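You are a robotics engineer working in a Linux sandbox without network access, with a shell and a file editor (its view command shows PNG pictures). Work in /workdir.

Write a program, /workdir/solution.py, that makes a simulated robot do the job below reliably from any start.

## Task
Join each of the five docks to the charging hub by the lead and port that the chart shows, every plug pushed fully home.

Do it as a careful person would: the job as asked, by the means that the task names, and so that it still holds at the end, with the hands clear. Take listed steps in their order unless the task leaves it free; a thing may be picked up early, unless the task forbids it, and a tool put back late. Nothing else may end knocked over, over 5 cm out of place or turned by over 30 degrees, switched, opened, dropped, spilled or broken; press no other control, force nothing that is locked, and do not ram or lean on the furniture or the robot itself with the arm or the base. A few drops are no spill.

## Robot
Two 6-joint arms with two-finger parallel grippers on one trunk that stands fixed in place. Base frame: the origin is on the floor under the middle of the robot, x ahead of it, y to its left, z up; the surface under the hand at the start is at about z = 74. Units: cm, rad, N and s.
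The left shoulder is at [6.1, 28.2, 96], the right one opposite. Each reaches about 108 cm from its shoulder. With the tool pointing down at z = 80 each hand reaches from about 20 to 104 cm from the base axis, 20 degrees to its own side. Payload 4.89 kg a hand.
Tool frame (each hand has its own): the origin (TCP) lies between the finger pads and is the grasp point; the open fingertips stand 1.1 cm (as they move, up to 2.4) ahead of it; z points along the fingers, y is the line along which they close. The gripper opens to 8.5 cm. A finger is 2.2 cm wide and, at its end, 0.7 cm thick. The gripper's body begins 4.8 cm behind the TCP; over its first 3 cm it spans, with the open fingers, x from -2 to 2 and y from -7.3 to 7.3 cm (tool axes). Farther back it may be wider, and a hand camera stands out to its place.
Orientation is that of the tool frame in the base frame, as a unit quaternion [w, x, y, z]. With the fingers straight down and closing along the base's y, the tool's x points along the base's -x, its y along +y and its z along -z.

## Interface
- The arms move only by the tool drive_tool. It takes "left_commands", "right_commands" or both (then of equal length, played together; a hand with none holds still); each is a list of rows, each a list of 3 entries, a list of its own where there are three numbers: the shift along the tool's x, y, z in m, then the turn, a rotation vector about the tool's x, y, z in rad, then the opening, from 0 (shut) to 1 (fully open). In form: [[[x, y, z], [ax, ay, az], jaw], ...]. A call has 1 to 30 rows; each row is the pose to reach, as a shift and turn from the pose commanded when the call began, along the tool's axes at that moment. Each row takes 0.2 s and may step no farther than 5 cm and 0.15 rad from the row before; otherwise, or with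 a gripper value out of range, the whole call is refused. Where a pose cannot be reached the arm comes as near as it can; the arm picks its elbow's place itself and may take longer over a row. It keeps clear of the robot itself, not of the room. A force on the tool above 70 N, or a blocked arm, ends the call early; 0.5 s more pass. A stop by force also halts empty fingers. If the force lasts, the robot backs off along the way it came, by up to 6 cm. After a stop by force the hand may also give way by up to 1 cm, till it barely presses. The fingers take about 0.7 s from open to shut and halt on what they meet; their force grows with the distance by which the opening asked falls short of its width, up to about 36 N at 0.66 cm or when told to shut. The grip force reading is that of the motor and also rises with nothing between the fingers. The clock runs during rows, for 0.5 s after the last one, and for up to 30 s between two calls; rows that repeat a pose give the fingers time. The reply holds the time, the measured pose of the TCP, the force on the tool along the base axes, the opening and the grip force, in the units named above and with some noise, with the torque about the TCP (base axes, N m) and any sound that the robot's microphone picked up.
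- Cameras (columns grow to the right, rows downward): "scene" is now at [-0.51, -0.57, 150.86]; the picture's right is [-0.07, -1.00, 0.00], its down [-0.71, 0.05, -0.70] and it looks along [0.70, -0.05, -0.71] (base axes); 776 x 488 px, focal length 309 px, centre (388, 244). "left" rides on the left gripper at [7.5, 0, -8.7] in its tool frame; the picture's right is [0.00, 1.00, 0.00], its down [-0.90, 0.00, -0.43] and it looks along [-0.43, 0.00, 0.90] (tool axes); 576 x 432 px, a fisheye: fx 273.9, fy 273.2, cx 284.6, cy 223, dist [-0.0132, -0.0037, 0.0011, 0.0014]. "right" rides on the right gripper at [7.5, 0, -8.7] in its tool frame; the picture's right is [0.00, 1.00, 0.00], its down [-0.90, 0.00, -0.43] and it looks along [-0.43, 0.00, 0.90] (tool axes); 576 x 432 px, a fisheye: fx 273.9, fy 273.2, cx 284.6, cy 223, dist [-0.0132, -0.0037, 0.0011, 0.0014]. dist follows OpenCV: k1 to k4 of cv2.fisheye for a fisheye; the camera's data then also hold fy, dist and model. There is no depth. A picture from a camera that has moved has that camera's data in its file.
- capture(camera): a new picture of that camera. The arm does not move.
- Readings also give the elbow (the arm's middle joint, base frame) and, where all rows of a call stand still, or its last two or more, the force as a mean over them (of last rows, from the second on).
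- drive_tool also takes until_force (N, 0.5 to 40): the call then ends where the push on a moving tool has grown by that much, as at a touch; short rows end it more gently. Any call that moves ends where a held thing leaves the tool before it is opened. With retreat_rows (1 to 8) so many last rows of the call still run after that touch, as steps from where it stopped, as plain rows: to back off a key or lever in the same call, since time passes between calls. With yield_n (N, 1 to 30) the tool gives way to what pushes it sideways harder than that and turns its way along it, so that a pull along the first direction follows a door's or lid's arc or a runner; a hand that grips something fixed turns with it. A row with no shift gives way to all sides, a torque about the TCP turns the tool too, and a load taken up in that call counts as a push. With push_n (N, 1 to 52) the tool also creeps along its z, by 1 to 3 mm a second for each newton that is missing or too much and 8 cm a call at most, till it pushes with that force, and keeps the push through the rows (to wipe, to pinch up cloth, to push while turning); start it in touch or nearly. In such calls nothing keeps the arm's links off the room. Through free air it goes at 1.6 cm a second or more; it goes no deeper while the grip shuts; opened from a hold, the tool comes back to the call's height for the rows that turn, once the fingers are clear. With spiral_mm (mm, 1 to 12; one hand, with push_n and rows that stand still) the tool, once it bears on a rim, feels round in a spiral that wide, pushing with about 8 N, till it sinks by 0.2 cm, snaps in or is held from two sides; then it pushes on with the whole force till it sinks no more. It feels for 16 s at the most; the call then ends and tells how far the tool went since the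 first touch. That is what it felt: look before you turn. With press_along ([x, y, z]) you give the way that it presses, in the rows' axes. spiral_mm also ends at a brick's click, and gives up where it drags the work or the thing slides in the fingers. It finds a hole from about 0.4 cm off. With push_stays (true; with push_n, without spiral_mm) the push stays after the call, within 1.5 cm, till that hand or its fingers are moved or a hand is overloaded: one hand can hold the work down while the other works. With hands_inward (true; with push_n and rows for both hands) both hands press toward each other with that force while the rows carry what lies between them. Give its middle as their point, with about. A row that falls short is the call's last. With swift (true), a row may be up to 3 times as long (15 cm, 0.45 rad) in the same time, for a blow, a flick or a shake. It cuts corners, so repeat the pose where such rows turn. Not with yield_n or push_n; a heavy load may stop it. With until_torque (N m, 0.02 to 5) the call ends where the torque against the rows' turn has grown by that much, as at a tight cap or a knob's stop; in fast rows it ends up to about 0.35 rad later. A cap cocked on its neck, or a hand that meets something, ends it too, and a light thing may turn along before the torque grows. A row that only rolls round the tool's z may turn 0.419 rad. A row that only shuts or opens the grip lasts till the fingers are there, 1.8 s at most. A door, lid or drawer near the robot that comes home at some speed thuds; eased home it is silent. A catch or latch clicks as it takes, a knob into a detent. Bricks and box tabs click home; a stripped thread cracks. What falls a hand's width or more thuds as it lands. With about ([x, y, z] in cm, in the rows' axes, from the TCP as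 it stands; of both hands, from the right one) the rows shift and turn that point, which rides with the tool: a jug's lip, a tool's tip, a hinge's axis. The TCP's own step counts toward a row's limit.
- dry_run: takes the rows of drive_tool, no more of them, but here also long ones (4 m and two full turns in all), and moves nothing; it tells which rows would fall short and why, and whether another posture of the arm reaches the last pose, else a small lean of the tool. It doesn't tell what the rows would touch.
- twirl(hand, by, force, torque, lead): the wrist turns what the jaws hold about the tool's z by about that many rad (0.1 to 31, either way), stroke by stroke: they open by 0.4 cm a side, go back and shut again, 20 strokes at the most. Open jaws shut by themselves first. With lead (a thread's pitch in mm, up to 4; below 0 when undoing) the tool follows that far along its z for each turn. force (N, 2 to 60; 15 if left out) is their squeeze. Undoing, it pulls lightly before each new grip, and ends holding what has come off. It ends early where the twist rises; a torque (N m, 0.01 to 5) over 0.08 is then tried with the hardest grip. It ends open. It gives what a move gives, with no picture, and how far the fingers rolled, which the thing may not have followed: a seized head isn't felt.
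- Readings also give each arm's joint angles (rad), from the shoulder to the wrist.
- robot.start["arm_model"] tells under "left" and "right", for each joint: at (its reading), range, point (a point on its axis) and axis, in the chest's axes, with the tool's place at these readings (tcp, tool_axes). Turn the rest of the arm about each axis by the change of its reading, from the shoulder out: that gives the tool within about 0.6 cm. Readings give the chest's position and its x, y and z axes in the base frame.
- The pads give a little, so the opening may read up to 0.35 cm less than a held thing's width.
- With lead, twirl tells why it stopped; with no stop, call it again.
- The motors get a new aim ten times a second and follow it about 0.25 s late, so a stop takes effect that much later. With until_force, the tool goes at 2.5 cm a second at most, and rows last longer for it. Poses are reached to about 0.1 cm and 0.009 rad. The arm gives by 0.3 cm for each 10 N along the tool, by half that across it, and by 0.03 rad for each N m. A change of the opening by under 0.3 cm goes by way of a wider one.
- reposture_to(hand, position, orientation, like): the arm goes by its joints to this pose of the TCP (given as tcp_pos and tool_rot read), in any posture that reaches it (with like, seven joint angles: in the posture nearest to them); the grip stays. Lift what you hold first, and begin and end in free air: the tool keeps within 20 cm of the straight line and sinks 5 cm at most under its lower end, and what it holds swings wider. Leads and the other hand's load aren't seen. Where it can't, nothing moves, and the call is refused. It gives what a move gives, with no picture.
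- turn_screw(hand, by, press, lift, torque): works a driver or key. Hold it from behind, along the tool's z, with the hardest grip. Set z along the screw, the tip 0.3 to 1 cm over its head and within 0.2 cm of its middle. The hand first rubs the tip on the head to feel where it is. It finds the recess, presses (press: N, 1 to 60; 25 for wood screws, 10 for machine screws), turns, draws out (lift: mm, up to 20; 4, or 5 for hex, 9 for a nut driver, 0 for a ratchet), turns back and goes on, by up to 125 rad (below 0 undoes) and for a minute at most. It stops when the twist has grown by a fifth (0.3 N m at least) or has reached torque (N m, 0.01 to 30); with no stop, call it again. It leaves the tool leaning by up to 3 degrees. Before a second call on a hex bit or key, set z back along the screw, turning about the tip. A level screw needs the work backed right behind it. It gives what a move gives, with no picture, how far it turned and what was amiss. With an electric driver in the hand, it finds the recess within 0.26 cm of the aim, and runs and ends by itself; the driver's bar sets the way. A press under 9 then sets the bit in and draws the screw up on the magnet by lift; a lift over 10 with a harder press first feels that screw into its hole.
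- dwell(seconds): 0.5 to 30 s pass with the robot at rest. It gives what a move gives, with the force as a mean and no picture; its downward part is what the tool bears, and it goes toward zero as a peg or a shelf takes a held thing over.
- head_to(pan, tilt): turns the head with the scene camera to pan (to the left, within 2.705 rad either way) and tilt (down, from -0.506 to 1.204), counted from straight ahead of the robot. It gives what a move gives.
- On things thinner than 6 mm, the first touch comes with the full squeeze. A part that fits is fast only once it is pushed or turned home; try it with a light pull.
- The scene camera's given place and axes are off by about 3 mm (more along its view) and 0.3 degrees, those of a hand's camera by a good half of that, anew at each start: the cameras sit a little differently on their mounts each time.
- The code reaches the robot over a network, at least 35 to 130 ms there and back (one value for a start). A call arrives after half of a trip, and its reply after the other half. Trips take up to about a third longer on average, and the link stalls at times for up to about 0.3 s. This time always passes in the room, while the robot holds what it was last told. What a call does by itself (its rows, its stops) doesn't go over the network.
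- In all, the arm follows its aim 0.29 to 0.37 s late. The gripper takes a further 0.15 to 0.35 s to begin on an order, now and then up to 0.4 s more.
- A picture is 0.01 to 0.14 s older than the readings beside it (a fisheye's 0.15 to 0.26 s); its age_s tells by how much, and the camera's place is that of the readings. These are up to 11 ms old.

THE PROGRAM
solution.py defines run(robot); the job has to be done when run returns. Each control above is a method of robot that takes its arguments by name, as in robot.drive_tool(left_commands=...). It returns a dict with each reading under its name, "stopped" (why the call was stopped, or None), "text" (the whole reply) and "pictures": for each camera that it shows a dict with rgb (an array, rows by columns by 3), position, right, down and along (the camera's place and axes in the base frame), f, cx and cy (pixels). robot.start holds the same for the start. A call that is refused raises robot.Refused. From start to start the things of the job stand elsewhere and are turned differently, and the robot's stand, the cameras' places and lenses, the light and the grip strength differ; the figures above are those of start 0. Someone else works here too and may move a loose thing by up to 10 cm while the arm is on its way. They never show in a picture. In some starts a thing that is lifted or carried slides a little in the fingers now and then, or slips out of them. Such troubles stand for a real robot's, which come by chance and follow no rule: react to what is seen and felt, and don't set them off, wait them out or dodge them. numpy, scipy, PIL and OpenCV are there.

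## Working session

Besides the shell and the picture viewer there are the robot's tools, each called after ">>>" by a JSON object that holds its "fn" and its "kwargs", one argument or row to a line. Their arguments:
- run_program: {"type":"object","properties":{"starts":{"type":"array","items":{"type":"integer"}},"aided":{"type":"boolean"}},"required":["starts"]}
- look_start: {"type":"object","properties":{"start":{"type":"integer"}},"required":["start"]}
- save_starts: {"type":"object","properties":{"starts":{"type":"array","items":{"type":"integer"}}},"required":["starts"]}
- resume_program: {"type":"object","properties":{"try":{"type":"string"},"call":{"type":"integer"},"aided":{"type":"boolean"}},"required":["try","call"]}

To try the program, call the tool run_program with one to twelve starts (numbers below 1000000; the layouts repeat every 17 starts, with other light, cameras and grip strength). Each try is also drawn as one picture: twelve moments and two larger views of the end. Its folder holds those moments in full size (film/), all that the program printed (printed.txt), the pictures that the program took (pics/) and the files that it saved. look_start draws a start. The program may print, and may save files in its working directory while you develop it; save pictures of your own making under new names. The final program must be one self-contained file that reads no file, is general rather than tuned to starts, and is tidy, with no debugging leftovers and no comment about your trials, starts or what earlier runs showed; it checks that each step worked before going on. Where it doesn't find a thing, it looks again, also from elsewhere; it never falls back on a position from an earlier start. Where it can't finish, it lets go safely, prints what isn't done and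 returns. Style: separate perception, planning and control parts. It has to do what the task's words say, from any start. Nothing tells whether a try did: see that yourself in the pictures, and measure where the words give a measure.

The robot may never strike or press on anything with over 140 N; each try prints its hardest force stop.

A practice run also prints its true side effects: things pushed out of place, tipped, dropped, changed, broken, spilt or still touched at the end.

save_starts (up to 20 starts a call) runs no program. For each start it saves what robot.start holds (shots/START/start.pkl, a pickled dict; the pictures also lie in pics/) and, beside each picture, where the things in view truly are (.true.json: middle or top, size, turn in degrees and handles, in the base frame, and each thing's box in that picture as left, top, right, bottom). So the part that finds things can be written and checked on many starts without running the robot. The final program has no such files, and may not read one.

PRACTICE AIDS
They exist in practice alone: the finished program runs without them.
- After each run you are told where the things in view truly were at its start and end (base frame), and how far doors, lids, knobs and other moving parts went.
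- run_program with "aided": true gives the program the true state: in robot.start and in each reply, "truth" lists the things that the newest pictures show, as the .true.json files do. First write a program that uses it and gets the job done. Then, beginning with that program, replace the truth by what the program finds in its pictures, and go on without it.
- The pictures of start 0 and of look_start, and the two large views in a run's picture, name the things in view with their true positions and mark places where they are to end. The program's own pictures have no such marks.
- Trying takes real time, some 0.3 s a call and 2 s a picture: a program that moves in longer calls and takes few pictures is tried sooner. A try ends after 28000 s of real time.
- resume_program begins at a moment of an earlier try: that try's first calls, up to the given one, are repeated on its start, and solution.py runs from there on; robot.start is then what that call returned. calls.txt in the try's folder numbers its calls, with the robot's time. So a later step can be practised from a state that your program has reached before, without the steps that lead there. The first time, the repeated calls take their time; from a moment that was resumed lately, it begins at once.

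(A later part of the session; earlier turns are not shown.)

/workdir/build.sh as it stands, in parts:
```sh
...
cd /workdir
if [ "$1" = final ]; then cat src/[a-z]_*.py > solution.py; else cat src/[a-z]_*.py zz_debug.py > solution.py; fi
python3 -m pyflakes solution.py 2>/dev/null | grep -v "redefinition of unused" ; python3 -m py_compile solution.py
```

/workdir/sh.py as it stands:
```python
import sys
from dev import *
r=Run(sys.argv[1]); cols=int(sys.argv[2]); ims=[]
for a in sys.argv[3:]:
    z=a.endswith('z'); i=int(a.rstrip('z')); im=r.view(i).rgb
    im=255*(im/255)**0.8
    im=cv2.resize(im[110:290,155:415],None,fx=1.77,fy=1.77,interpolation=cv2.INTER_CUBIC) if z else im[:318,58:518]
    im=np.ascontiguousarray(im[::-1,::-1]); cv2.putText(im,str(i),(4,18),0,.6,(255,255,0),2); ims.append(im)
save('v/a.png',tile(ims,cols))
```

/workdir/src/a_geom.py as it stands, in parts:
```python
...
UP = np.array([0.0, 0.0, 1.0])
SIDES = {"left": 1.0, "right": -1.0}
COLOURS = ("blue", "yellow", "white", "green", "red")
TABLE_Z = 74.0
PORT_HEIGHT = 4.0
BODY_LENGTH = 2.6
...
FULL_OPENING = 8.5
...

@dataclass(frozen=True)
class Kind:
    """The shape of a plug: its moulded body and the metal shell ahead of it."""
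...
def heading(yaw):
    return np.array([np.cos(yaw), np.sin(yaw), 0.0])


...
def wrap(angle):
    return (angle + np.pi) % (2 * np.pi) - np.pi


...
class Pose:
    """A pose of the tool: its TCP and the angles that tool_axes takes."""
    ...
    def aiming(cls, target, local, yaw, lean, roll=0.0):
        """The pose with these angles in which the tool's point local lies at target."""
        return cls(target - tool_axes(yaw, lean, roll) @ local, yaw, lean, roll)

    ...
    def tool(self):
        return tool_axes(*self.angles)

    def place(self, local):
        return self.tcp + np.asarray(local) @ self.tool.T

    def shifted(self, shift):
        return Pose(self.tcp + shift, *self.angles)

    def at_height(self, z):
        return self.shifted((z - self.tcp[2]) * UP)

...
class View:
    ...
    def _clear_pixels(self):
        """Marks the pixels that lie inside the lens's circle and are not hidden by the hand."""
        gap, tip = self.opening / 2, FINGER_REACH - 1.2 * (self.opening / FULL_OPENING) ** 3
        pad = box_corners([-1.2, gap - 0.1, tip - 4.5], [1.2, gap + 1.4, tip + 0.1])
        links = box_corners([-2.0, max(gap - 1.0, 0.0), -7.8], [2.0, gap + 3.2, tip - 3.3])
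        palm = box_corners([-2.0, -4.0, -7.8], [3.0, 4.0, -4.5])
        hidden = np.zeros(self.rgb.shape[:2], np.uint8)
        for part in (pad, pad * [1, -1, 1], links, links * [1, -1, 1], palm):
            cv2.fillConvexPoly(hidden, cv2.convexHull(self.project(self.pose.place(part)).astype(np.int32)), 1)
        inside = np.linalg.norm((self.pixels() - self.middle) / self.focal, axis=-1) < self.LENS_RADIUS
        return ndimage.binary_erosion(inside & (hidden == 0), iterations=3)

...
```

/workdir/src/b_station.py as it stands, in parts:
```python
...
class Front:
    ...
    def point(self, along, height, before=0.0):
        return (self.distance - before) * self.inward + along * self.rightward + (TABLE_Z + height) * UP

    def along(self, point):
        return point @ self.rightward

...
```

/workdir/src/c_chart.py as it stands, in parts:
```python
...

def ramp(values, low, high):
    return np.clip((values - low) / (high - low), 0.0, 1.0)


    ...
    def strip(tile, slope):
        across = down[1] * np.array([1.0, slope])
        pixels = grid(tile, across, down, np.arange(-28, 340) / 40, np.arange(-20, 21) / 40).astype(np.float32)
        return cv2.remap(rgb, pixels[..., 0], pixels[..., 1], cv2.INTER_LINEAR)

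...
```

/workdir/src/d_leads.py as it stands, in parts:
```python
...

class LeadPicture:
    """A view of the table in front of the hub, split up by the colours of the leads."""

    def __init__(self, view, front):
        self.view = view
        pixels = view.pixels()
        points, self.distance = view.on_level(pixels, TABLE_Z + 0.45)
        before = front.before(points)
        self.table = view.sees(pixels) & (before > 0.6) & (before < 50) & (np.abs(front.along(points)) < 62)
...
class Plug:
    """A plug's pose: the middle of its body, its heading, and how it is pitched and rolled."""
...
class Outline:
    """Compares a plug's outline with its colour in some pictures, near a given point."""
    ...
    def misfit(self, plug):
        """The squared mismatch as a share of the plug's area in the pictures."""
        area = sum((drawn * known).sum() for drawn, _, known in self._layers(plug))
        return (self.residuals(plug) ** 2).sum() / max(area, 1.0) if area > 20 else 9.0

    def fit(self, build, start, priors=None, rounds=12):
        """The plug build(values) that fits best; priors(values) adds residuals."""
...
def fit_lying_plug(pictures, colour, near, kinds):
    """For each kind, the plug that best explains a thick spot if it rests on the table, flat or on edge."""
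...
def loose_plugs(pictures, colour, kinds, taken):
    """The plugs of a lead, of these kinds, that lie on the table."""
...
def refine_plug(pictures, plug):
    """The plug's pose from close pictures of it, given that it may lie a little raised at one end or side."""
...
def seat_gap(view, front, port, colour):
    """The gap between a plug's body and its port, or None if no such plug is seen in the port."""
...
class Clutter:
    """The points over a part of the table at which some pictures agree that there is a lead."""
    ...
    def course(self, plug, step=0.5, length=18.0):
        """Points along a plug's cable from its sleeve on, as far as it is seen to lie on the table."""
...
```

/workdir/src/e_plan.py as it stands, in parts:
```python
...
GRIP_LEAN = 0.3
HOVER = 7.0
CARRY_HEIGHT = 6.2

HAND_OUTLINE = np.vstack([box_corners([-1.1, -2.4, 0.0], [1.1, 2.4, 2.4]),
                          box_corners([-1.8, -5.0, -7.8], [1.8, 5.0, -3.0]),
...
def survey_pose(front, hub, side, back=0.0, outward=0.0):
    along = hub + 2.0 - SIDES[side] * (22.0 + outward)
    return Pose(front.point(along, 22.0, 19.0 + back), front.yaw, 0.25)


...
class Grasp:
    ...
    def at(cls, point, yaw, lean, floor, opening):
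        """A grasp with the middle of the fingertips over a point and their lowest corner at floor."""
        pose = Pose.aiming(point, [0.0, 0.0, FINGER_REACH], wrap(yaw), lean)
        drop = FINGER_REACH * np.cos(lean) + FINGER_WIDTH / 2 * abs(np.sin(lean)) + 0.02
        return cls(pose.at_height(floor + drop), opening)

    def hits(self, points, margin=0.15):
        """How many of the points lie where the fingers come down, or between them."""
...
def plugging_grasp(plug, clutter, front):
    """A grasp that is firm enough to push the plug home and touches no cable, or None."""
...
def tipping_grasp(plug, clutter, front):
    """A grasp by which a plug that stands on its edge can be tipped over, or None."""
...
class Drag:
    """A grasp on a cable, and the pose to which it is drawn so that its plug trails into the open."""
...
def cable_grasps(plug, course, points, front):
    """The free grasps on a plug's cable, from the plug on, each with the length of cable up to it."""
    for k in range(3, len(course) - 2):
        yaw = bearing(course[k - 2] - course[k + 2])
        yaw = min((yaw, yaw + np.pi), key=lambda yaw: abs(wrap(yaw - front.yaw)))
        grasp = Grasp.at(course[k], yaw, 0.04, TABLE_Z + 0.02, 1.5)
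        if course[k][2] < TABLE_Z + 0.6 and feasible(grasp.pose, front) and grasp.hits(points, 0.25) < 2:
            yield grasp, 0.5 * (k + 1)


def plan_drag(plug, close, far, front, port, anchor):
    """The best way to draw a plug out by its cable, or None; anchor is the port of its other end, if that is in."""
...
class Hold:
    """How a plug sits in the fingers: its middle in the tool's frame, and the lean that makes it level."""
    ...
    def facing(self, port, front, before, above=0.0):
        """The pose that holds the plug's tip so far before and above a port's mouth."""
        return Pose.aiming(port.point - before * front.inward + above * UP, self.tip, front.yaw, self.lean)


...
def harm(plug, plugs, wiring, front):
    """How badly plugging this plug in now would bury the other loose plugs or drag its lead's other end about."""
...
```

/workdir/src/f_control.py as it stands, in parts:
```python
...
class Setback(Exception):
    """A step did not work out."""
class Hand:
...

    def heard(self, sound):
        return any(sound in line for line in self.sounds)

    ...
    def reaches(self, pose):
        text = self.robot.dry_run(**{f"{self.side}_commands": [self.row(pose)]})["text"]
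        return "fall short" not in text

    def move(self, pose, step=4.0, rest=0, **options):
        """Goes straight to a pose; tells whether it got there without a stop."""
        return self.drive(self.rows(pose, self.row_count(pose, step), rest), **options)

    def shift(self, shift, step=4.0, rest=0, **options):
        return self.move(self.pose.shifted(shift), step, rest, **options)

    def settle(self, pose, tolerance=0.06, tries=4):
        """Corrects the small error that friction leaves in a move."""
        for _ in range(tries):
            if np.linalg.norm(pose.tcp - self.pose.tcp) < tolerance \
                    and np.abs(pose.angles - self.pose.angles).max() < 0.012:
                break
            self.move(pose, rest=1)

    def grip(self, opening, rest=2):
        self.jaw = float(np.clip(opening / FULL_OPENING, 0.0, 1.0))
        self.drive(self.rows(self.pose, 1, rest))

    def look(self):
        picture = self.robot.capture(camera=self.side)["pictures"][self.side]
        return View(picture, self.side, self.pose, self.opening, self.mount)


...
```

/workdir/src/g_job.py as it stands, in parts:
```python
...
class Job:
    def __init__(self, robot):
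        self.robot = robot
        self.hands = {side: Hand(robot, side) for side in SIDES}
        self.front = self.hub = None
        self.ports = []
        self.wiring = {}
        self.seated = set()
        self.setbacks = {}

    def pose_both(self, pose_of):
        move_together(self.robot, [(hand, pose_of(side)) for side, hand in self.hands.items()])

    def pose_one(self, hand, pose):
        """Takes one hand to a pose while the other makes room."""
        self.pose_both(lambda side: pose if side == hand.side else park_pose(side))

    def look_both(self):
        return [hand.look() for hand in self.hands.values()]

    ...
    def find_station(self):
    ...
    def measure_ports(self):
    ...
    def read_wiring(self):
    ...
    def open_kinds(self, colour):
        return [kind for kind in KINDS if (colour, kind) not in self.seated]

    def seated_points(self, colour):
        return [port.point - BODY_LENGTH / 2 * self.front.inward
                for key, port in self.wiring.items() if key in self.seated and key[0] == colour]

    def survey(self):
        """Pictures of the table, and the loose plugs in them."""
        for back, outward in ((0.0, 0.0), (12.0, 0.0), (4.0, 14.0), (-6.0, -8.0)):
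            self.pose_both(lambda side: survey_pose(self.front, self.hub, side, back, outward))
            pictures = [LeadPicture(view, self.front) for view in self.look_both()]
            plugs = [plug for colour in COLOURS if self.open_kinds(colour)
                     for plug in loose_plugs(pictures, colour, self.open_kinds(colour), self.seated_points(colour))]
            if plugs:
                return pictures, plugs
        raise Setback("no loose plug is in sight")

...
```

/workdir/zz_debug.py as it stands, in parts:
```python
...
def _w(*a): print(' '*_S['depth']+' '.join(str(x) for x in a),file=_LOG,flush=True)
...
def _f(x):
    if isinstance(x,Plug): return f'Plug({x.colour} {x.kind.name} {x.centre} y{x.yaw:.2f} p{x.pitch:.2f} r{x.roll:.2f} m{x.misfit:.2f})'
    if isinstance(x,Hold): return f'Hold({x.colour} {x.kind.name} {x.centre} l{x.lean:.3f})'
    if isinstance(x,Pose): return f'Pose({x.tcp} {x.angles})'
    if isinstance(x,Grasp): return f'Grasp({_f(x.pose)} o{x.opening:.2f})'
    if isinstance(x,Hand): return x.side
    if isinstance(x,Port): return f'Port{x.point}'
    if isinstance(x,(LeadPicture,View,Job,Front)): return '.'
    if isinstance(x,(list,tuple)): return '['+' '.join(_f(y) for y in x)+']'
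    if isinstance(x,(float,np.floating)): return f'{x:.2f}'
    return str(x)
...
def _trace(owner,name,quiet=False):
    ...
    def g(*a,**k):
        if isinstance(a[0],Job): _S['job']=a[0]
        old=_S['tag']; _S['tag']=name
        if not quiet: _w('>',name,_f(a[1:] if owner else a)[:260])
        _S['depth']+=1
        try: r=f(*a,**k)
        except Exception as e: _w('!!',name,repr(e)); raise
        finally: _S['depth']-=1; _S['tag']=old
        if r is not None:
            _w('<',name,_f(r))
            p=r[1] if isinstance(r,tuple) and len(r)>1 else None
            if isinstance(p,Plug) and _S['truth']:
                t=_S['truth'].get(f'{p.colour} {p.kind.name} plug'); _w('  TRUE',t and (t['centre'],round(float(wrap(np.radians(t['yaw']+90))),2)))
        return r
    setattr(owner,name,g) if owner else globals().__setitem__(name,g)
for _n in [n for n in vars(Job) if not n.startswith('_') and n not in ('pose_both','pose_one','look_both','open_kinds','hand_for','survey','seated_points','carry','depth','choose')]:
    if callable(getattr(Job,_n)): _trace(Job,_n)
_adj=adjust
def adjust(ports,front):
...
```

View /workdir/v/a.png

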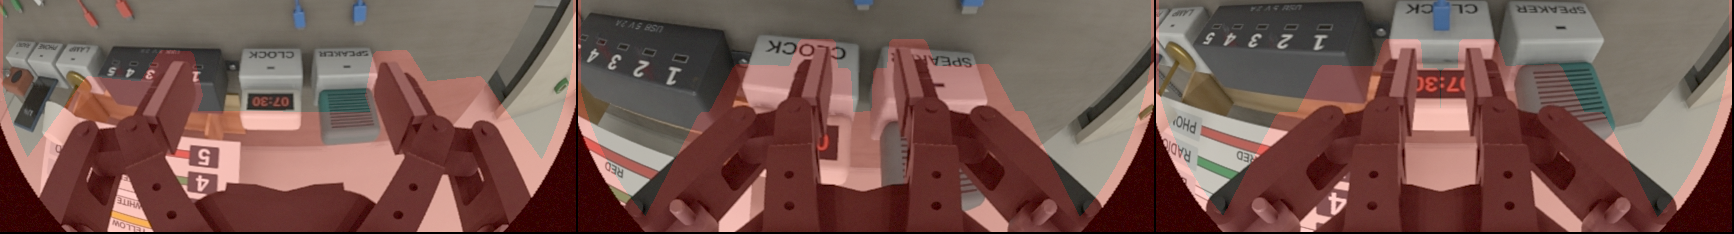

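```bash
cd /workdir && python3 - <<'E'
s=open('src/a_geom.py').read()
s=s.replace("[2.0, gap + 3.2, tip - 3.3]","[1.3, gap + 3.2, tip - 3.5]").replace("[-2.0, -4.0, -7.8], [3.0, 4.0, -4.5]","[-2.0, -4.0, -7.8], [1.4, 4.0, -4.8]")
open('src/a_geom.py','w').write(s)
s=open('src/e_plan.py').read()
s=s.replace('''@dataclass
class Grasp:''','''def inspection_poses(point, front):
    """Three poses from which a point on the table is seen close by, from different directions."""
    poses = [Pose.aiming(point, [2.2, 0.0, 11.5], front.yaw, lean, roll)
             for lean, roll in ((0.75, 0.0), (0.3, 0.38), (0.3, -0.38))]
    return [pose.shifted(min(0.0, front.before(pose.tcp) - 3.5) * front.inward) for pose in poses]


def seat_check_pose(port, front):
    return Pose.aiming(port.point, [1.2, 0.0, 10.5], front.yaw, 0.4)


@dataclass
class Grasp:''')
s=s.replace("TABLE_Z + 0.02, 1.5)","TABLE_Z + 0.02, 1.3)").replace("grasp.hits(points, 0.25) < 2:\n            yield","grasp.hits(points) < 2:\n            yield")
open('src/e_plan.py','w').write(s)

s=open('src/f_control.py').read()
a=s.index("    def settle("); b=s.index("    def grip(")
s=s[:a]+'''    def settle(self, pose, tolerance, tries=4, **options):
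        """Goes to a pose nearby and corrects the small error that friction leaves; tells if nothing stopped it."""
        for _ in range(tries):
            if np.abs(pose.tcp - self.pose.tcp).max() < tolerance \\
                    and np.abs(pose.angles - self.pose.angles).max() < 0.015:
                break
            if not self.move(pose, step=0.5, rest=1, **options):
                return False
        return True

'''+s[b:]
open('src/f_control.py','w').write(s)

s=open('src/g_job.py').read()
a=s.index("    def survey(")
s=s[:a]+'''    def survey(self, vantage):
        """The loose plugs, and the clutter on the table, as seen from one of several vantages."""
        back, outward = ((0.0, 0.0), (10.0, 0.0), (-5.0, -8.0), (3.0, 12.0))[vantage % 4]
        self.pose_both(lambda side: survey_pose(self.front, self.hub, side, back, outward))
        pictures = [LeadPicture(view, self.front) for view in self.look_both()]
        plugs = [plug for colour in COLOURS if self.open_kinds(colour)
                 for plug in loose_plugs(pictures, colour, self.open_kinds(colour), self.seated_points(colour))]
        return plugs, Clutter(pictures, self.front, self.front.point(self.hub, 0.0, 22.0), (24.0, 60.0), 0.3)

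    def choose(self, plugs, clutter):
        def cost(plug):
            return (harm(plug, plugs, self.wiring, self.front) + self.setbacks.get(plug.key, 0.0)
                    + 0.8 * (plugging_grasp(plug, clutter, self.front) is None))
        return min(plugs, key=cost)

    def hand_for(self, *points):
        """The hand on whose side these points lie, or else the other if only that one reaches them."""
        hands = sorted(self.hands.values(), key=lambda hand: -SIDES[hand.side] * sum(point[1] for point in points))
        poses = [Pose(point + 2.3 * UP, self.front.yaw, GRIP_LEAN) for point in points]
        return next((hand for hand in hands if all(hand.reaches(pose) for pose in poses)), None)

    # Taking a plug

    def inspect(self, hand, plug):
        """Looks at a plug from close by; returns its pose and the clutter round it."""
        pictures = []
        for pose in inspection_poses(plug.centre, self.front):
            self.pose_one(hand, pose)
            pictures.append(LeadPicture(hand.look(), self.front))
        fits = fit_lying_plug(pictures, plug.colour, plug.centre, self.open_kinds(plug.colour))
        plug = min((refine_plug(pictures, fit) for fit in fits.values()), key=lambda fit: fit.misfit)
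        if plug.misfit > 0.45:
            raise Setback(f"the {plug.colour} plug is not where it was seen")
        clutter = Clutter(pictures, self.front, plug.centre - 5.0 * heading(plug.yaw), (17.0, 17.0), 0.2)
        reverse = Plug(plug.colour, plug.kind, plug.centre, wrap(plug.yaw + np.pi), misfit=plug.misfit)
        if len(clutter.course(plug)) < 4 and len(clutter.course(reverse)) > 10:
            plug = reverse
        return plug, clutter

    def shut_on(self, hand, grasp, plug):
        """Comes down over a grasp, checks that the plug has not been moved meanwhile, and shuts the fingers."""
        hand.jaw = grasp.opening / FULL_OPENING
        self.pose_one(hand, grasp.pose.shifted(HOVER * UP))
        picture = LeadPicture(hand.look(), self.front)
        if 0.3 + 1.5 * plug.misfit < Outline([picture], plug.colour, plug.centre).misfit(plug) < UNSEEN:
            raise Setback(f"the {plug.colour} lead has been moved")
        if not (hand.move(grasp.pose.shifted(1.3 * UP), step=2.0, rest=1, until_force=4)
                and hand.settle(grasp.pose.shifted(0.9 * UP), 0.1, 3, until_force=4)):
            raise Setback(f"the fingers met something over the {plug.colour} lead")
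        hand.settle(grasp.pose, 0.07, 3, until_force=4)
        if hand.pose.tcp[2] > grasp.pose.tcp[2] + 0.22:
            raise Setback(f"the fingers did not get down beside the {plug.colour} lead")
        hand.grip(0.0, rest=4)

    def take(self, hand, plug, grasp):
        self.shut_on(hand, grasp, plug)
        kind = min(self.open_kinds(plug.colour), key=lambda kind: abs(kind.width - hand.opening))
        if abs(kind.width - 0.02 - hand.opening) > 0.12:
            raise Setback(f"the fingers did not shut on the {plug.colour} plug alone")
        centre = hand.pose.tool.T @ (plug.centre - hand.pose.tcp) * [1, 0, 1]
        return Hold(plug.colour, kind, centre, hand.pose.lean + plug.pitch)

    def draw_out(self, hand, plug, drag):
        """Draws a plug by its cable to where the fingers can get at it."""
        self.shut_on(hand, drag.grasp, plug)
        if not 0.1 < hand.opening < 0.6:
            raise Setback(f"the fingers missed the {plug.colour} cable")
        if hand.move(hand.pose.at_height(drag.goal.tcp[2]), step=1.0, until_force=4):
            hand.move(drag.goal, step=1.5, until_force=4)
        hand.shift(-0.7 * UP, step=0.5, until_force=3)
        hand.grip(drag.grasp.opening)

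    def tip_over(self, hand, plug, grasp):
        """Lays a plug flat that stands on its edge; each time toward the other side."""
        self.shut_on(hand, grasp, plug)
        self.tipping_side *= -1
        local = hand.pose.tool.T @ (plug.centre - hand.pose.tcp)
        tipped = Pose.aiming(plug.centre + 0.9 * UP, local, hand.pose.yaw, hand.pose.lean, 0.75 * self.tipping_side)
        if hand.shift(0.9 * UP, step=1.0, until_force=4):
            hand.move(tipped, step=1.0, until_force=4)
        hand.grip(grasp.opening)

    # Plugging in

    def carry(self, hand, hold, pose):
        arrived = hand.move(pose, step=2.0, until_force=5)
        if abs(hand.opening - hold.kind.width) > 0.25:
            raise Setback(f"the {hold.colour} plug slipped out of the fingers")
        if not arrived:
            raise Setback(f"the {hold.colour} lead caught on the way")

    def bring(self, hand, hold, port):
        lifted = hand.pose.shifted((TABLE_Z + CARRY_HEIGHT - hold.plug(hand.pose).centre[2]) * UP)
        self.carry(hand, hold, lifted)
        self.carry(hand, hold, hold.facing(port, self.front, 2.0, CARRY_HEIGHT - PORT_HEIGHT))
        self.carry(hand, hold, hold.facing(port, self.front, 1.0))

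    def depth(self, hand, hold, port):
        return (hand.pose.place(hold.tip) - port.point) @ self.front.inward

    def push_home(self, hand):
        hand.shift(1.2 * self.front.inward, step=0.15, until_force=PUSH_HOME)

    def insert(self, hand, hold, port):
        """Pushes a plug into its port; if it bears on the rim, tries a little higher, lower and aside."""
        for above, aside in ((0, 0), (0.2, 0), (-0.2, 0), (0.4, 0), (-0.4, 0), (0, 0.2), (0, -0.2), (0.6, 0)):
            before = hold.facing(port, self.front, 0.35, above).shifted(aside * self.front.rightward)
            hand.settle(before, 0.07, 5, until_force=8)
            mark = len(hand.sounds)
            hand.shift(1.9 * self.front.inward, step=0.15, until_force=18)
            if hand.heard("snap", mark) or self.depth(hand, hold, port) > hold.kind.shell_length - 0.15:
                self.push_home(hand)
                return
            hand.move(before.shifted(-0.4 * self.front.inward), step=0.5)
        raise Setback(f"the {hold.colour} plug did not go into its port")

    def let_go(self, hand, hold):
        hand.grip(hold.kind.width + 0.9, rest=4)
        hand.shift(2.5 * UP - 0.6 * self.front.inward, step=1.0, until_force=6)

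    def check_seat(self, hand, key):
        """Looks whether a plug is fully home, and pushes it again if it stands out of its port."""
        colour, kind = key
        port = self.wiring[key]
        for _ in range(3):
            self.pose_one(hand, seat_check_pose(port, self.front))
            gap = seat_gap(hand.look(), self.front, port, colour)
            if gap is not None and gap < 0.22 or gap is None and not self.push_again(hand, key, 0.3):
                return gap is not None
            if gap is None:
                return True
            self.push_again(hand, key, gap)
        return False

    def push_again(self, hand, key, gap):
        """Takes hold of a plug in its port and pushes it home; tells whether it was there."""
        colour, kind = key
        centre = self.wiring[key].point - (BODY_LENGTH / 2 + gap + 0.35) * self.front.inward
        grasp = Grasp.at(centre, self.front.yaw, GRIP_LEAN, centre[2] - kind.height / 2, kind.width + 1.0)
        hand.jaw = grasp.opening / FULL_OPENING
        self.pose_one(hand, grasp.pose.shifted(3.0 * UP))
        there = hand.move(grasp.pose, step=1.0, until_force=4) and hand.settle(grasp.pose, 0.1, 3, until_force=4)
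        if there:
            hand.grip(0.0, rest=4)
            there = abs(hand.opening - kind.width) < 0.2
        if there:
            self.push_home(hand)
        self.let_go(hand, Hold(colour, kind, centre, GRIP_LEAN))
        return there

    def put_down(self, hand):
        """Lays down what the hand holds, clear of the front."""
        if hand.opening > 0.15:
            back = max(0.0, 9.0 - self.front.before(hand.pose.tcp))
            hand.shift(-back * self.front.inward, step=2.0, until_force=5)
            hand.move(hand.pose.at_height(TABLE_Z + 2.9), step=1.0, until_force=3)
        hand.grip(hand.opening + 1.0)

    def withdraw(self, hand):
        if hand.jaw == 0.0:
            self.put_down(hand)
        if hand.pose.tcp[2] < TABLE_Z + 9.5:
            hand.move(hand.pose.at_height(TABLE_Z + 10.0), step=2.0, until_force=8)
        hand.move(Pose(hand.pose.at_height(TABLE_Z + 15.0).tcp - 3.0 * self.front.inward, self.front.yaw, GRIP_LEAN))
        hand.jaw = 1.0

    def handle(self, hand, plug, far, in_reach):
        """Plugs a plug in if it can be taken as it lies, and otherwise gets it into a better position."""
        plug, clutter = self.inspect(hand, plug)
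        port = self.wiring[plug.key]
        grasp = plugging_grasp(plug, clutter, self.front)
        if grasp and in_reach and hand.reaches(Pose(port.point + 2.3 * UP, self.front.yaw, GRIP_LEAN)):
            hold = self.take(hand, plug, grasp)
            self.bring(hand, hold, self.wiring[hold.key])
            self.insert(hand, hold, self.wiring[hold.key])
            self.let_go(hand, hold)
            if not self.check_seat(hand, hold.key):
                raise Setback(f"the {hold.colour} plug is not home")
            self.seated.add(hold.key)
            return
        grasp = tipping_grasp(plug, clutter, self.front) if plug.on_edge else None
        if grasp:
            self.tip_over(hand, plug, grasp)
            return
        anchor = next((self.wiring[key] for key in self.seated if key[0] == plug.colour), None)
        drag = plan_drag(plug, clutter, far, self.front, port, anchor)
        if drag is None:
            raise Setback(f"there is no room to take the {plug.colour} lead")
        self.draw_out(hand, plug, drag)

    def attend(self, plug, far):
        both_ends = self.hand_for(plug.centre, self.wiring[plug.key].point)
        hand = both_ends or self.hand_for(plug.centre)
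        self.setbacks[plug.key] = self.setbacks.get(plug.key, 0.0) + 0.2
        try:
            if hand is None:
                raise Setback(f"the {plug.colour} plug is out of reach")
            self.handle(hand, plug, far, both_ends is not None)
        except Setback:
            self.setbacks[plug.key] += 0.6
        if hand is not None:
            self.withdraw(hand)

    def check_all(self):
        """Looks at every plug that should be home, and forgets those that are not."""
        for hand in self.hands.values():
            hand.sounds.clear()
        for key in sorted(self.seated, key=lambda key: self.front.along(self.wiring[key].point)):
            hand = self.hands["left" if self.wiring[key].point[1] > 0 else "right"]
            if not self.check_seat(hand, key):
                self.seated.remove(key)

    def work(self):
        self.find_station()
        self.measure_ports()
        self.read_wiring()
        vantage = 0
        for _ in range(40):
            if len(self.seated) == len(self.wiring) or any(hand.heard("pop") for hand in self.hands.values()):
                self.check_all()
            if len(self.seated) == len(self.wiring):
                break
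            plugs, clutter = self.survey(vantage)
            if plugs:
                self.attend(self.choose(plugs, clutter), clutter)
            vantage = 0 if plugs else vantage + 1
        self.pose_both(park_pose)


def run(robot):
    Job(robot).work()
'''
s=s.replace("        self.setbacks = {}\n","        self.setbacks = {}\n        self.tipping_side = 1.0\n")
open('src/g_job.py','w').write(s)
s=open('src/f_control.py').read()
s=s.replace('''    def heard(self, sound):
        return any(sound in line for line in self.sounds)''','''    def heard(self, sound, since=0):
        return any(sound in line for line in self.sounds[since:])''')
open('src/f_control.py','w').write(s)
s=open('src/e_plan.py').read()
s=s.replace("CARRY_HEIGHT = 6.2\n","CARRY_HEIGHT = 6.2\nPUSH_HOME = 22.0\n")
open('src/e_plan.py','w').write(s)
s=open('src/d_leads.py').read()
s=s.replace("if area > 20 else 9.0","if area > 20 else UNSEEN").replace("def ramp","def ramp").replace("class LeadPicture:","UNSEEN = 9.0\n\n\nclass LeadPicture:")
open('src/d_leads.py','w').write(s)

s=open('zz_debug.py').read()
s=s.replace("if isinstance(x,(LeadPicture,View,Job,Front))","if isinstance(x,Drag): return f'Drag({_f(x.grasp)} -> {_f(x.goal)} c{x.cost:.1f})'\n    if isinstance(x,Kind): return x.name\n    if isinstance(x,(LeadPicture,View,Job,Front,Clutter))")
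s=s.replace("p=r[1] if isinstance","p=r[0] if isinstance").replace("'choose')","'choose','attend','push_home')")
s=s.replace("_adj=adjust","""_ins=Job.insert
def _ins2(self,hand,hold,port):
    hand.look(); return _ins(self,hand,hold,port)
Job.insert=_ins2
_brg=Job.bring
def _brg2(self,hand,hold,port):
    hand.look(); return _brg(self,hand,hold,port)
Job.bring=_brg2
_cho=Job.choose
def _cho2(self,plugs,clutter):
    _w('SURVEY',' '.join(f'{p.colour[0]}{p.kind.name[0]}({p.centre[0]:.0f},{p.centre[1]:.0f},{p.yaw:.1f}{"E" if p.on_edge else ""} m{p.misfit:.2f} h{harm(p,plugs,self.wiring,self.front):.1f}{"" if plugging_grasp(p,clutter,self.front) else "B"})' for p in plugs)); return _cho(self,plugs,clutter)
Job.choose=_cho2
_trace(None,'seat_gap',True)
_adj=adjust""")
open('zz_debug.py','w').write(s)
E
./build.sh; cat > lg.sh <<'E'
#!/bin/bash
# compact event list of runs
for d in "$@"; do echo "== $d"; python3 - $d <<'P'
import sys,re,glob
out=[]
for l in open(glob.glob('/workdir/runs/'+sys.argv[1])[0]+'/log.txt'):
    l=l.strip()
    m=re.match(r'#(\d+)',l)
    if m: n=m.group(1)
    k=re.search(r'look(\d+)',l)
    if k: look=k.group(1)
    if l.startswith('> handle'): m=re.search(r'\[(\w)\w+ Plug\((\w)\w+ (\w)',l); out.append(f'\n  #{n} L{int(look)+1} {m.group(1)}:{m.group(2)}{m.group(3)}')
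    elif l.startswith('> draw_out'): out.append('DRAG')
    elif l.startswith('> tip_over'): out.append('TIP')
    elif l.startswith('> push_again'): out.append('AGAIN')
    elif l.startswith('> check_all'): out.append('\n  CHECK')
    elif l.startswith('< seat_gap'): out.append(l.split()[-1])
    elif l.startswith('!! handle'): out.append(l[18:-1])
    elif l.startswith('!! work'): out.append(l)
    if '[18]' in l: out.append('snap' if 'snap' in l else 'miss')
    if 'heard' in l and 'snap' not in l: out.append(re.search(r'heard: (\w+)',l).group(1).upper()+f'#{n}')
s=' '.join(out)
s=re.sub(r'\n  #\d+ L\d+ (\w:\w\w) snap (-?0\.[01]\d) (?=\n)',r' \1',s)
print(s)
P
done
E
chmod +x lg.sh
```

```text
(no output)
```

>>> {"fn": "run_program", "kwargs": {
  "starts": [0,1,4,15],
  "aided": true
}}

```text
start 0: the program ran to its end; ended at 666 s after 404 calls; force stops 0; side effects: none; picture: runs/009_start0/film.png
truly, at the start (base frame, cm): yellow lead middle [61.5, 6.0, 74.2]; yellow wide plug middle [69.6, 15.5, 74.4], turned -59.0 degrees; yellow small plug middle [73.6, 8.6, 74.4], turned -59.0 degrees; blue lead middle [67.0, 28.8, 74.2]; blue wide plug middle [78.2, 34.3, 74.4], turned -82.0 degrees; blue small plug middle [79.1, 26.3, 74.4], turned -82.0 degrees; white lead middle [61.7, -20.5, 74.2]; white wide plug middle [70.3, -11.4, 74.4], turned -62.0 degrees; white small plug middle [74.0, -18.4, 74.4], turned -62.0 degrees; red lead middle [66.4, -5.2, 74.2]; red wide plug middle [77.1, 1.3, 74.4], turned -77.0 degrees; red small plug middle [78.8, -6.5, 74.4], turned -77.0 degrees; green lead middle [63.7, -32.7, 74.2]; green wide plug middle [74.8, -26.8, 74.4], turned -80.0 degrees; green small plug middle [76.0, -34.7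, 74.4], turned -80.0 degrees
truly, at the end (base frame, cm): yellow lead middle [74.0, 19.8, 76.6]; yellow wide plug middle [83.7, 8.6, 78.0], turned -90.0 degrees; yellow small plug middle [83.6, 33.0, 78.0], turned -90.0 degrees; blue lead middle [74.5, 16.8, 76.1]; blue wide plug middle [83.7, 12.2, 78.0], turned -90.0 degrees; blue small plug middle [83.6, 22.5, 78.0], turned -90.0 degrees; white lead middle [73.1, -6.1, 76.1]; white wide plug middle [83.7, 5.0, 78.0], turned -90.0 degrees; white small plug middle [83.6, -12.5, 78.0], turned -90.0 degrees; red lead middle [73.2, -10.7, 76.1]; red wide plug middle [83.7, -2.2, 78.0], turned -90.0 degrees; red small plug middle [83.6, -22.5, 78.0], turned -90.0 degrees; green lead middle [76.4, -15.5, 77.1]; green wide plug middle [83.7, 1.4, 78.0], turned -90.0 degrees; green small plug middle [83.6, -32.5, 78.0], turned -90.0 degrees
seated 10

start 1: the program ran to its end; ended at 1034 s after 728 calls; force stops 0; side effects: none; picture: runs/009_start1/film.png
truly, at the start (base frame, cm): yellow lead middle [55.7, -8.1, 74.2]; yellow wide plug middle [66.5, -2.2, 74.4], turned -80.0 degrees; yellow small plug middle [68.2, -10.0, 74.4], turned -81.0 degrees; blue lead middle [47.1, 14.8, 74.2]; blue wide plug middle [58.9, 19.0, 74.4], turned -89.0 degrees; blue small plug middle [58.8, 11.0, 74.4], turned -89.0 degrees; white lead middle [53.4, -25.2, 74.2]; white wide plug middle [65.6, -22.3, 74.4], turned -95.0 degrees; white small plug middle [64.8, -30.2, 74.4], turned -95.0 degrees; red lead middle [56.2, -9.5, 74.4]; red wide plug middle [69.0, -6.3, 74.4], turned -91.0 degrees; red small plug middle [66.9, -14.2, 74.4], turned -93.0 degrees; green lead middle [53.7, -47.4,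 74.2]; green wide plug middle [63.6, -39.7, 74.4], turned -71.0 degrees; green small plug middle [66.1, -47.3, 74.4], turned -71.0 degrees
truly, at the end (base frame, cm): yellow lead middle [66.9, 6.7, 76.9]; yellow wide plug middle [63.4, 4.9, 74.8], turned -2.0 degrees; yellow small plug middle [73.6, 23.0, 78.0], turned -89.0 degrees; blue lead middle [63.5, 6.8, 76.0]; blue wide plug middle [73.7, 2.2, 78.0], turned -90.0 degrees; blue small plug middle [73.6, 12.5, 78.0], turned -90.0 degrees; white lead middle [62.8, -13.7, 75.9]; white wide plug middle [73.7, -5.0, 77.9], turned -90.0 degrees; white small plug middle [73.6, -22.5, 78.0], turned -90.0 degrees; red lead middle [67.2, -16.8, 76.9]; red wide plug middle [73.7, -12.2, 78.0], turned -90.0 degrees; red small plug middle [73.6, -32.5, 78.0], turned -90.0 degrees; green lead middle [66.4, -25.5, 76.9]; green wide plug middle [73.7, -8.6, 78.0], turned -90.0 degrees; green small plug middle [73.6, -42.5, 78.0], turned -90.0 degrees
seated 9

start 4: the program ran to its end; ended at 1712 s after 975 calls; force stops 0; side effects: none; picture: runs/009_start4/film.png
truly, at the start (base frame, cm): yellow lead middle [59.1, 18.2, 74.2]; yellow wide plug middle [70.8, 23.1, 74.4], turned -84.0 degrees; yellow small plug middle [70.9, 15.4, 74.4], turned -87.0 degrees; blue lead middle [54.8, 30.8, 74.4]; blue wide plug middle [65.4, 32.3, 74.5], turned 100.0 degrees; blue small plug middle [62.3, 20.8, 74.5], turned 38.0 degrees; white lead middle [50.6, -7.8, 74.2]; white wide plug middle [61.6, -2.0, 74.4], turned -81.0 degrees; white small plug middle [62.8, -9.9, 74.4], turned -81.0 degrees; red lead middle [61.1, 2.8, 74.2]; red wide plug middle [71.2, 9.5, 74.4], turned -70.0 degrees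; red small plug middle [73.8, 1.9, 74.4], turned -70.0 degrees; green lead middle [53.1, -27.6, 74.2]; green wide plug middle [64.0, -21.5, 74.4], turned -79.0 degrees; green small plug middle [65.3, -29.3, 74.4], turned -79.0 degrees
truly, at the end (base frame, cm): yellow lead middle [70.0, 28.4, 75.0]; yellow wide plug middle [56.0, 27.0, 74.4], turned 118.0 degrees; yellow small plug middle [78.6, 38.0, 78.0], turned -90.0 degrees; blue lead middle [42.5, 57.3, 74.3]; blue wide plug middle [53.5, 47.5, 74.4], turned 56.0 degrees; blue small plug middle [50.5, 55.0, 74.4], turned 35.0 degrees; white lead middle [65.3, -11.8, 75.1]; white wide plug middle [61.5, -1.4, 74.5], turned 33.0 degrees; white small plug middle [78.6, -7.5, 78.0], turned -90.0 degrees; red lead middle [68.0, -7.4, 76.0]; red wide plug middle [78.7, 2.8, 78.0], turned -90.0 degrees; red small plug middle [78.6, -17.4, 78.0], turned -90.0 degrees; green lead middle [71.5, -10.5, 76.6]; green wide plug middle [78.7, 6.4, 78.0], turned -90.0 degrees; green small plug middle [78.6, -27.4, 78.0], turned -90.0 degrees
seated 6

start 15: the program ran to its end; ended at 1311 s after 831 calls; force stops 0; side effects: none; picture: runs/009_start15/film.png
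truly, at the start (base frame, cm): yellow lead middle [61.4, 19.7, 74.3]; yellow wide plug middle [72.6, 26.1, 74.4], turned -80.0 degrees; yellow small plug middle [73.3, 17.8, 74.5], turned -77.0 degrees; blue lead middle [60.7, 30.8, 74.2]; blue wide plug middle [68.9, 40.3, 74.4], turned -59.0 degrees; blue small plug middle [72.8, 33.3, 74.4], turned -59.0 degrees; white lead middle [54.7, -13.0, 74.2]; white wide plug middle [65.5, -6.6, 74.4], turned -78.0 degrees; white small plug middle [67.0, -14.5, 74.4], turned -78.0 degrees; red lead middle [61.3, 17.4, 74.4]; red wide plug middle [73.7, 11.6, 74.4], turned -123.0 degrees; red small plug middle [66.0, 7.0, 74.4], turned -130.0 degrees; green lead middle [53.4, -23.1, 74.2]; green wide plug middle [65.6, -20.4, 74.4], turned -97.0 degrees; green small plug middle [64.6, -28.4, 74.4], turned -97.0 degrees
truly, at the end (base frame, cm): yellow lead middle [73.3, 22.6, 76.7]; yellow wide plug middle [78.7, 13.6, 78.0], turned -90.0 degrees; yellow small plug middle [78.6, 38.0, 78.0], turned -90.0 degrees; blue lead middle [68.5, 22.7, 76.0]; blue wide plug middle [78.7, 17.2, 78.0], turned -90.0 degrees; blue small plug middle [78.6, 27.5, 78.0], turned -90.0 degrees; white lead middle [67.4, 2.7, 75.5]; white wide plug middle [78.7, 10.0, 78.0], turned -90.0 degrees; white small plug middle [76.4, -8.8, 74.7], turned -131.0 degrees; red lead middle [71.2, -1.5, 75.0]; red wide plug middle [72.4, 18.8, 74.5], turned 18.0 degrees; red small plug middle [78.6, -17.5, 78.0], turned -90.0 degrees; green lead middle [71.7, -10.5, 76.2]; green wide plug middle [78.7, 6.4, 78.0], turned -90.0 degrees; green small plug middle [78.6, -27.5, 78.0], turned -90.0 degrees
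seated 8
```

```bash
cd /workdir; ./lg.sh 009_start0 009_start1 009_start4 009_start15 | sed -E 's/the (blue|yellow|white|red|green) //; s/there is no room to take/noroom/' | tr '\n' '|' | sed 's/|  /|/g; s/==/\n==/g' | cut -c1-2600
```

```text
== 009_start0| l:bs r:gs r:ws r:rs r:rw r:ww r:gw l:bw l:ys|#306 L94 l:yw DRAG |#329 L100 l:yw DRAG  l:yw|CHECK 0.10 0.10 0.05 0.05 -0.00 0.05 0.10 0.15 -0.00 -0.10|
== 009_start1||#27 L14 r:yw DRAG  r:gs l:bs l:bw l:ys|#188 L56 l:yw 'noroom lead'  r:rw r:rs r:ws|#298 L88 r:ww DRAG  r:gw r:ww|#394 L112 l:yw 'noroom lead' |#406 L117 l:yw 'noroom lead' |#418 L122 l:yw 'noroom lead' |#430 L127 l:yw 'noroom lead' |#442 L132 l:yw 'noroom lead' |#454 L137 l:yw 'noroom lead' |#466 L142 l:yw 'noroom lead' |#478 L147 l:yw 'noroom lead' |#490 L152 l:yw 'noroom lead' |#502 L157 l:yw 'noroom lead' |#514 L162 l:yw 'noroom lead' |#526 L167 l:yw 'noroom lead' |#538 L172 l:yw 'noroom lead' |#550 L177 l:yw 'noroom lead' |#562 L182 l:yw 'noroom lead' |#574 L187 l:yw 'noroom lead' |#586 L192 l:yw 'noroom lead' |#598 L197 l:yw 'noroom lead' |#610 L202 l:yw 'noroom lead' |#622 L207 l:yw 'noroom lead' |#634 L212 l:yw 'noroom lead' |#646 L217 l:yw 'noroom lead' |#658 L222 l:yw 'noroom lead' |#670 L227 l:yw 'noroom lead' |#682 L232 l:yw 'noroom lead' |#694 L237 l:yw 'noroom lead' |#706 L242 l:yw 'noroom lead' |#718 L247 l:yw 'noroom lead'|
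== 009_start4||#25 L13 r:gs snap AGAIN  r:ws|#96 L31 l:bs DRAG  r:gw|#153 L46 l:bs DRAG  l:ys|#207 L61 l:yw DRAG |#230 L67 l:yw DRAG |#253 L73 l:yw DRAG |#276 L79 l:ww DRAG |#299 L85 l:yw DRAG |#322 L91 l:bw 'noroom lead' |#334 L96 l:yw DRAG |#358 L102 l:yw DRAG |#381 L108 l:bw 'noroom lead' |#393 L113 l:ww DRAG |#416 L119 r:rs DRAG  r:rs|#470 L134 l:rw DRAG |#493 L140 l:rw DRAG |#517 L146 l:rw DRAG |#540 L152 l:rw DRAG |#563 L158 r:rw DRAG  r:rw|#617 L173 r:ww DRAG |#641 L179 r:ww DRAG |#665 L185 l:ww DRAG |#688 L191 l:ww DRAG |#711 L197 l:yw DRAG |#734 L203 l:ww DRAG |#757 L209 l:yw DRAG |#780 L215 l:ww DRAG |#803 L221 l:ww DRAG |#827 L227 l:ww DRAG |#850 L233 l:yw DRAG |#873 L239 l:yw DRAG |#896 L245 l:ww DRAG |#919 L251 l:bw 'noroom lead' |#931 L256 l:yw DRAG |#954 L262 l:bs DRAG|
== 009_start15| r:gs l:bs|#89 L31 l:rw DRAG  l:rw|#144 L46 r:ws DRAG  r:gw l:ys l:bw|#264 L79 l:yw DRAG  l:yw r:ww|#354 L103 r:ws DRAG |#377 L109 r:ws DRAG |#400 L115 r:ws DRAG |#423 L121 l:rw 'noroom lead' |#435 L126 r:ws DRAG |#459 L132 r:ws DRAG |#482 L138 l:rw 'noroom lead' |#494 L143 r:ws DRAG |#517 L149 r:ws DRAG |#540 L155 l:rw 'noroom lead' |#552 L160 r:ws DRAG |#575 L166 r:ws DRAG |#599 L172 r:ws miss miss AGAIN 'plug is not home' |#641 L181 r:ws 'noroom lead' |#653 L186 l:rw 'noroom lead' |#665 L191 r:ws 'noroom lead' |#677 L196 l:rw 'noroom lead' |#689 L201 r:ws 'noroom lead' |#701 L206 l:rw 'noroom lead' |#713 L211 r:ws 'noroom lead' |#725 L216 l:rw 'noroom lead' |#737 L221 r:ws 'noroom lead' |#749 L226 l:rw 'noroom lead' |#761 L231 r:ws 'noroom lead' |#773 L236 l:rw 'noroom lead' |#785 L241 r:ws 'noroom lead' |#797 L246 l:rw 'noroom lead' |#809 L251 r:ws 'noroom lead' |#821 L256 l:rw 'noroom lead'|
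```

```bash
cd /workdir && python3 sh.py 009_start4 4 29 32 36 44 47 50 59 62 65 68 71 77 83 89 92 100; grep -E "< inspect|> draw_out" runs/009_start4/log.txt | sed -n '3,24p' | sed -E 's/Plug\(.*\) Drag/Drag/; s/Pose//g; s/ +/ /g' | cut -c1-170
```

```text
 < inspect [Plug(blue small [62.43 20.76 74.45] y-0.90 p0.06 r0.01 m0.02) .]
 > draw_out [left Drag(Grasp(([55.15 32.42 76.48] [-1.03 0.04 0. ]) o1.30) -> ([50.29 47.66 77.48] [-1.19 0.04 0. ]) c14.4)]
 < inspect [Plug(green wide [ 65.03 -19.37 74.45] y0.70 p0.00 r0.00 m0.02) .]
 < inspect [Plug(blue small [54.94 34.4 74.55] y-1.31 p0.06 r-0.15 m0.14) .]
 > draw_out [left Drag(Grasp(([52.76 42.93 76.48] [-1.32 0.04 0. ]) o1.30) -> ([49.79 54.56 77.48] [-1.32 0.04 0. ]) c12.9)]
 < inspect [Plug(yellow small [69.53 16.6 74.43] y-0.50 p0.01 r-0.05 m0.03) .]
 < inspect [Plug(yellow wide [69.69 41.16 74.45] y0.23 p0.00 r0.00 m0.03) .]
 > draw_out [left Drag(Grasp(([64.12 39.6 76.48] [0.38 0.04 0. ]) o1.30) -> ([58.34 37.98 77.48] [0.38 0.04 0. ]) c7.9)]
 < inspect [Plug(yellow wide [64.59 43.28 74.45] y0.71 p0.00 r0.00 m0.03) .]
 > draw_out [left Drag(Grasp(([61.39 40.4 76.48] [0.78 0.04 0. ]) o1.30) -> ([55.45 35.05 77.48] [0.78 0.04 0. ]) c9.3)]
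 < inspect [Plug(yellow wide [57.52 39.24 74.45] y1.07 p0.00 r0.00 m0.03) .]
 > draw_out [left Drag(Grasp(([55.65 35.37 76.48] [1.24 0.04 0. ]) o1.30) -> ([53.03 29.97 77.48] [1.24 0.04 0. ]) c9.0)]
 < inspect [Plug(white wide [61.82 -1.89 74.57] y0.29 p0.02 r0.14 m0.07) .]
 > draw_out [left Drag(Grasp(([57.79 -3.38 76.48] [0.52 0.04 0. ]) o1.30) -> ([57.99 -9.38 77.48] [1.4 0.04 0. ]) c10.5)]
 < inspect [Plug(yellow wide [52.21 34.79 74.49] y1.91 p-0.03 r0.04 m0.05) .]
 > draw_out [left Drag(Grasp(([53.56 30.92 76.48] [-1.2 0.04 0. ]) o1.30) -> ([51.15 25.42 77.48] [-1.76 0.04 0. ]) c10.1)]
 < inspect [Plug(blue wide [56.77 43.2 74.47] y-0.75 p0.00 r0.02 m0.02) .]
 < inspect [Plug(yellow wide [49.94 29.53 74.5 ] y1.97 p-0.03 r0.05 m0.05) .]
 > draw_out [left Drag(Grasp(([51.56 25.76 76.48] [-1.12 0.04 0. ]) o1.30) -> ([53.14 22.09 77.48] [-1.12 0.04 0. ]) c9.8)]
 < inspect [Plug(yellow wide [51.01 25.96 74.51] y2.15 p-0.04 r0.04 m0.05) .]
 > draw_out [left Drag(Grasp(([53.23 22.51 76.48] [-0.96 0.04 0. ]) o1.30) -> ([54.5 18.71 77.48] [-1.12 0.04 0. ]) c9.7)]
 < inspect [Plug(blue wide [56.8 43.22 74.46] y-0.76 p-0.00 r0.01 m0.02) .]
```

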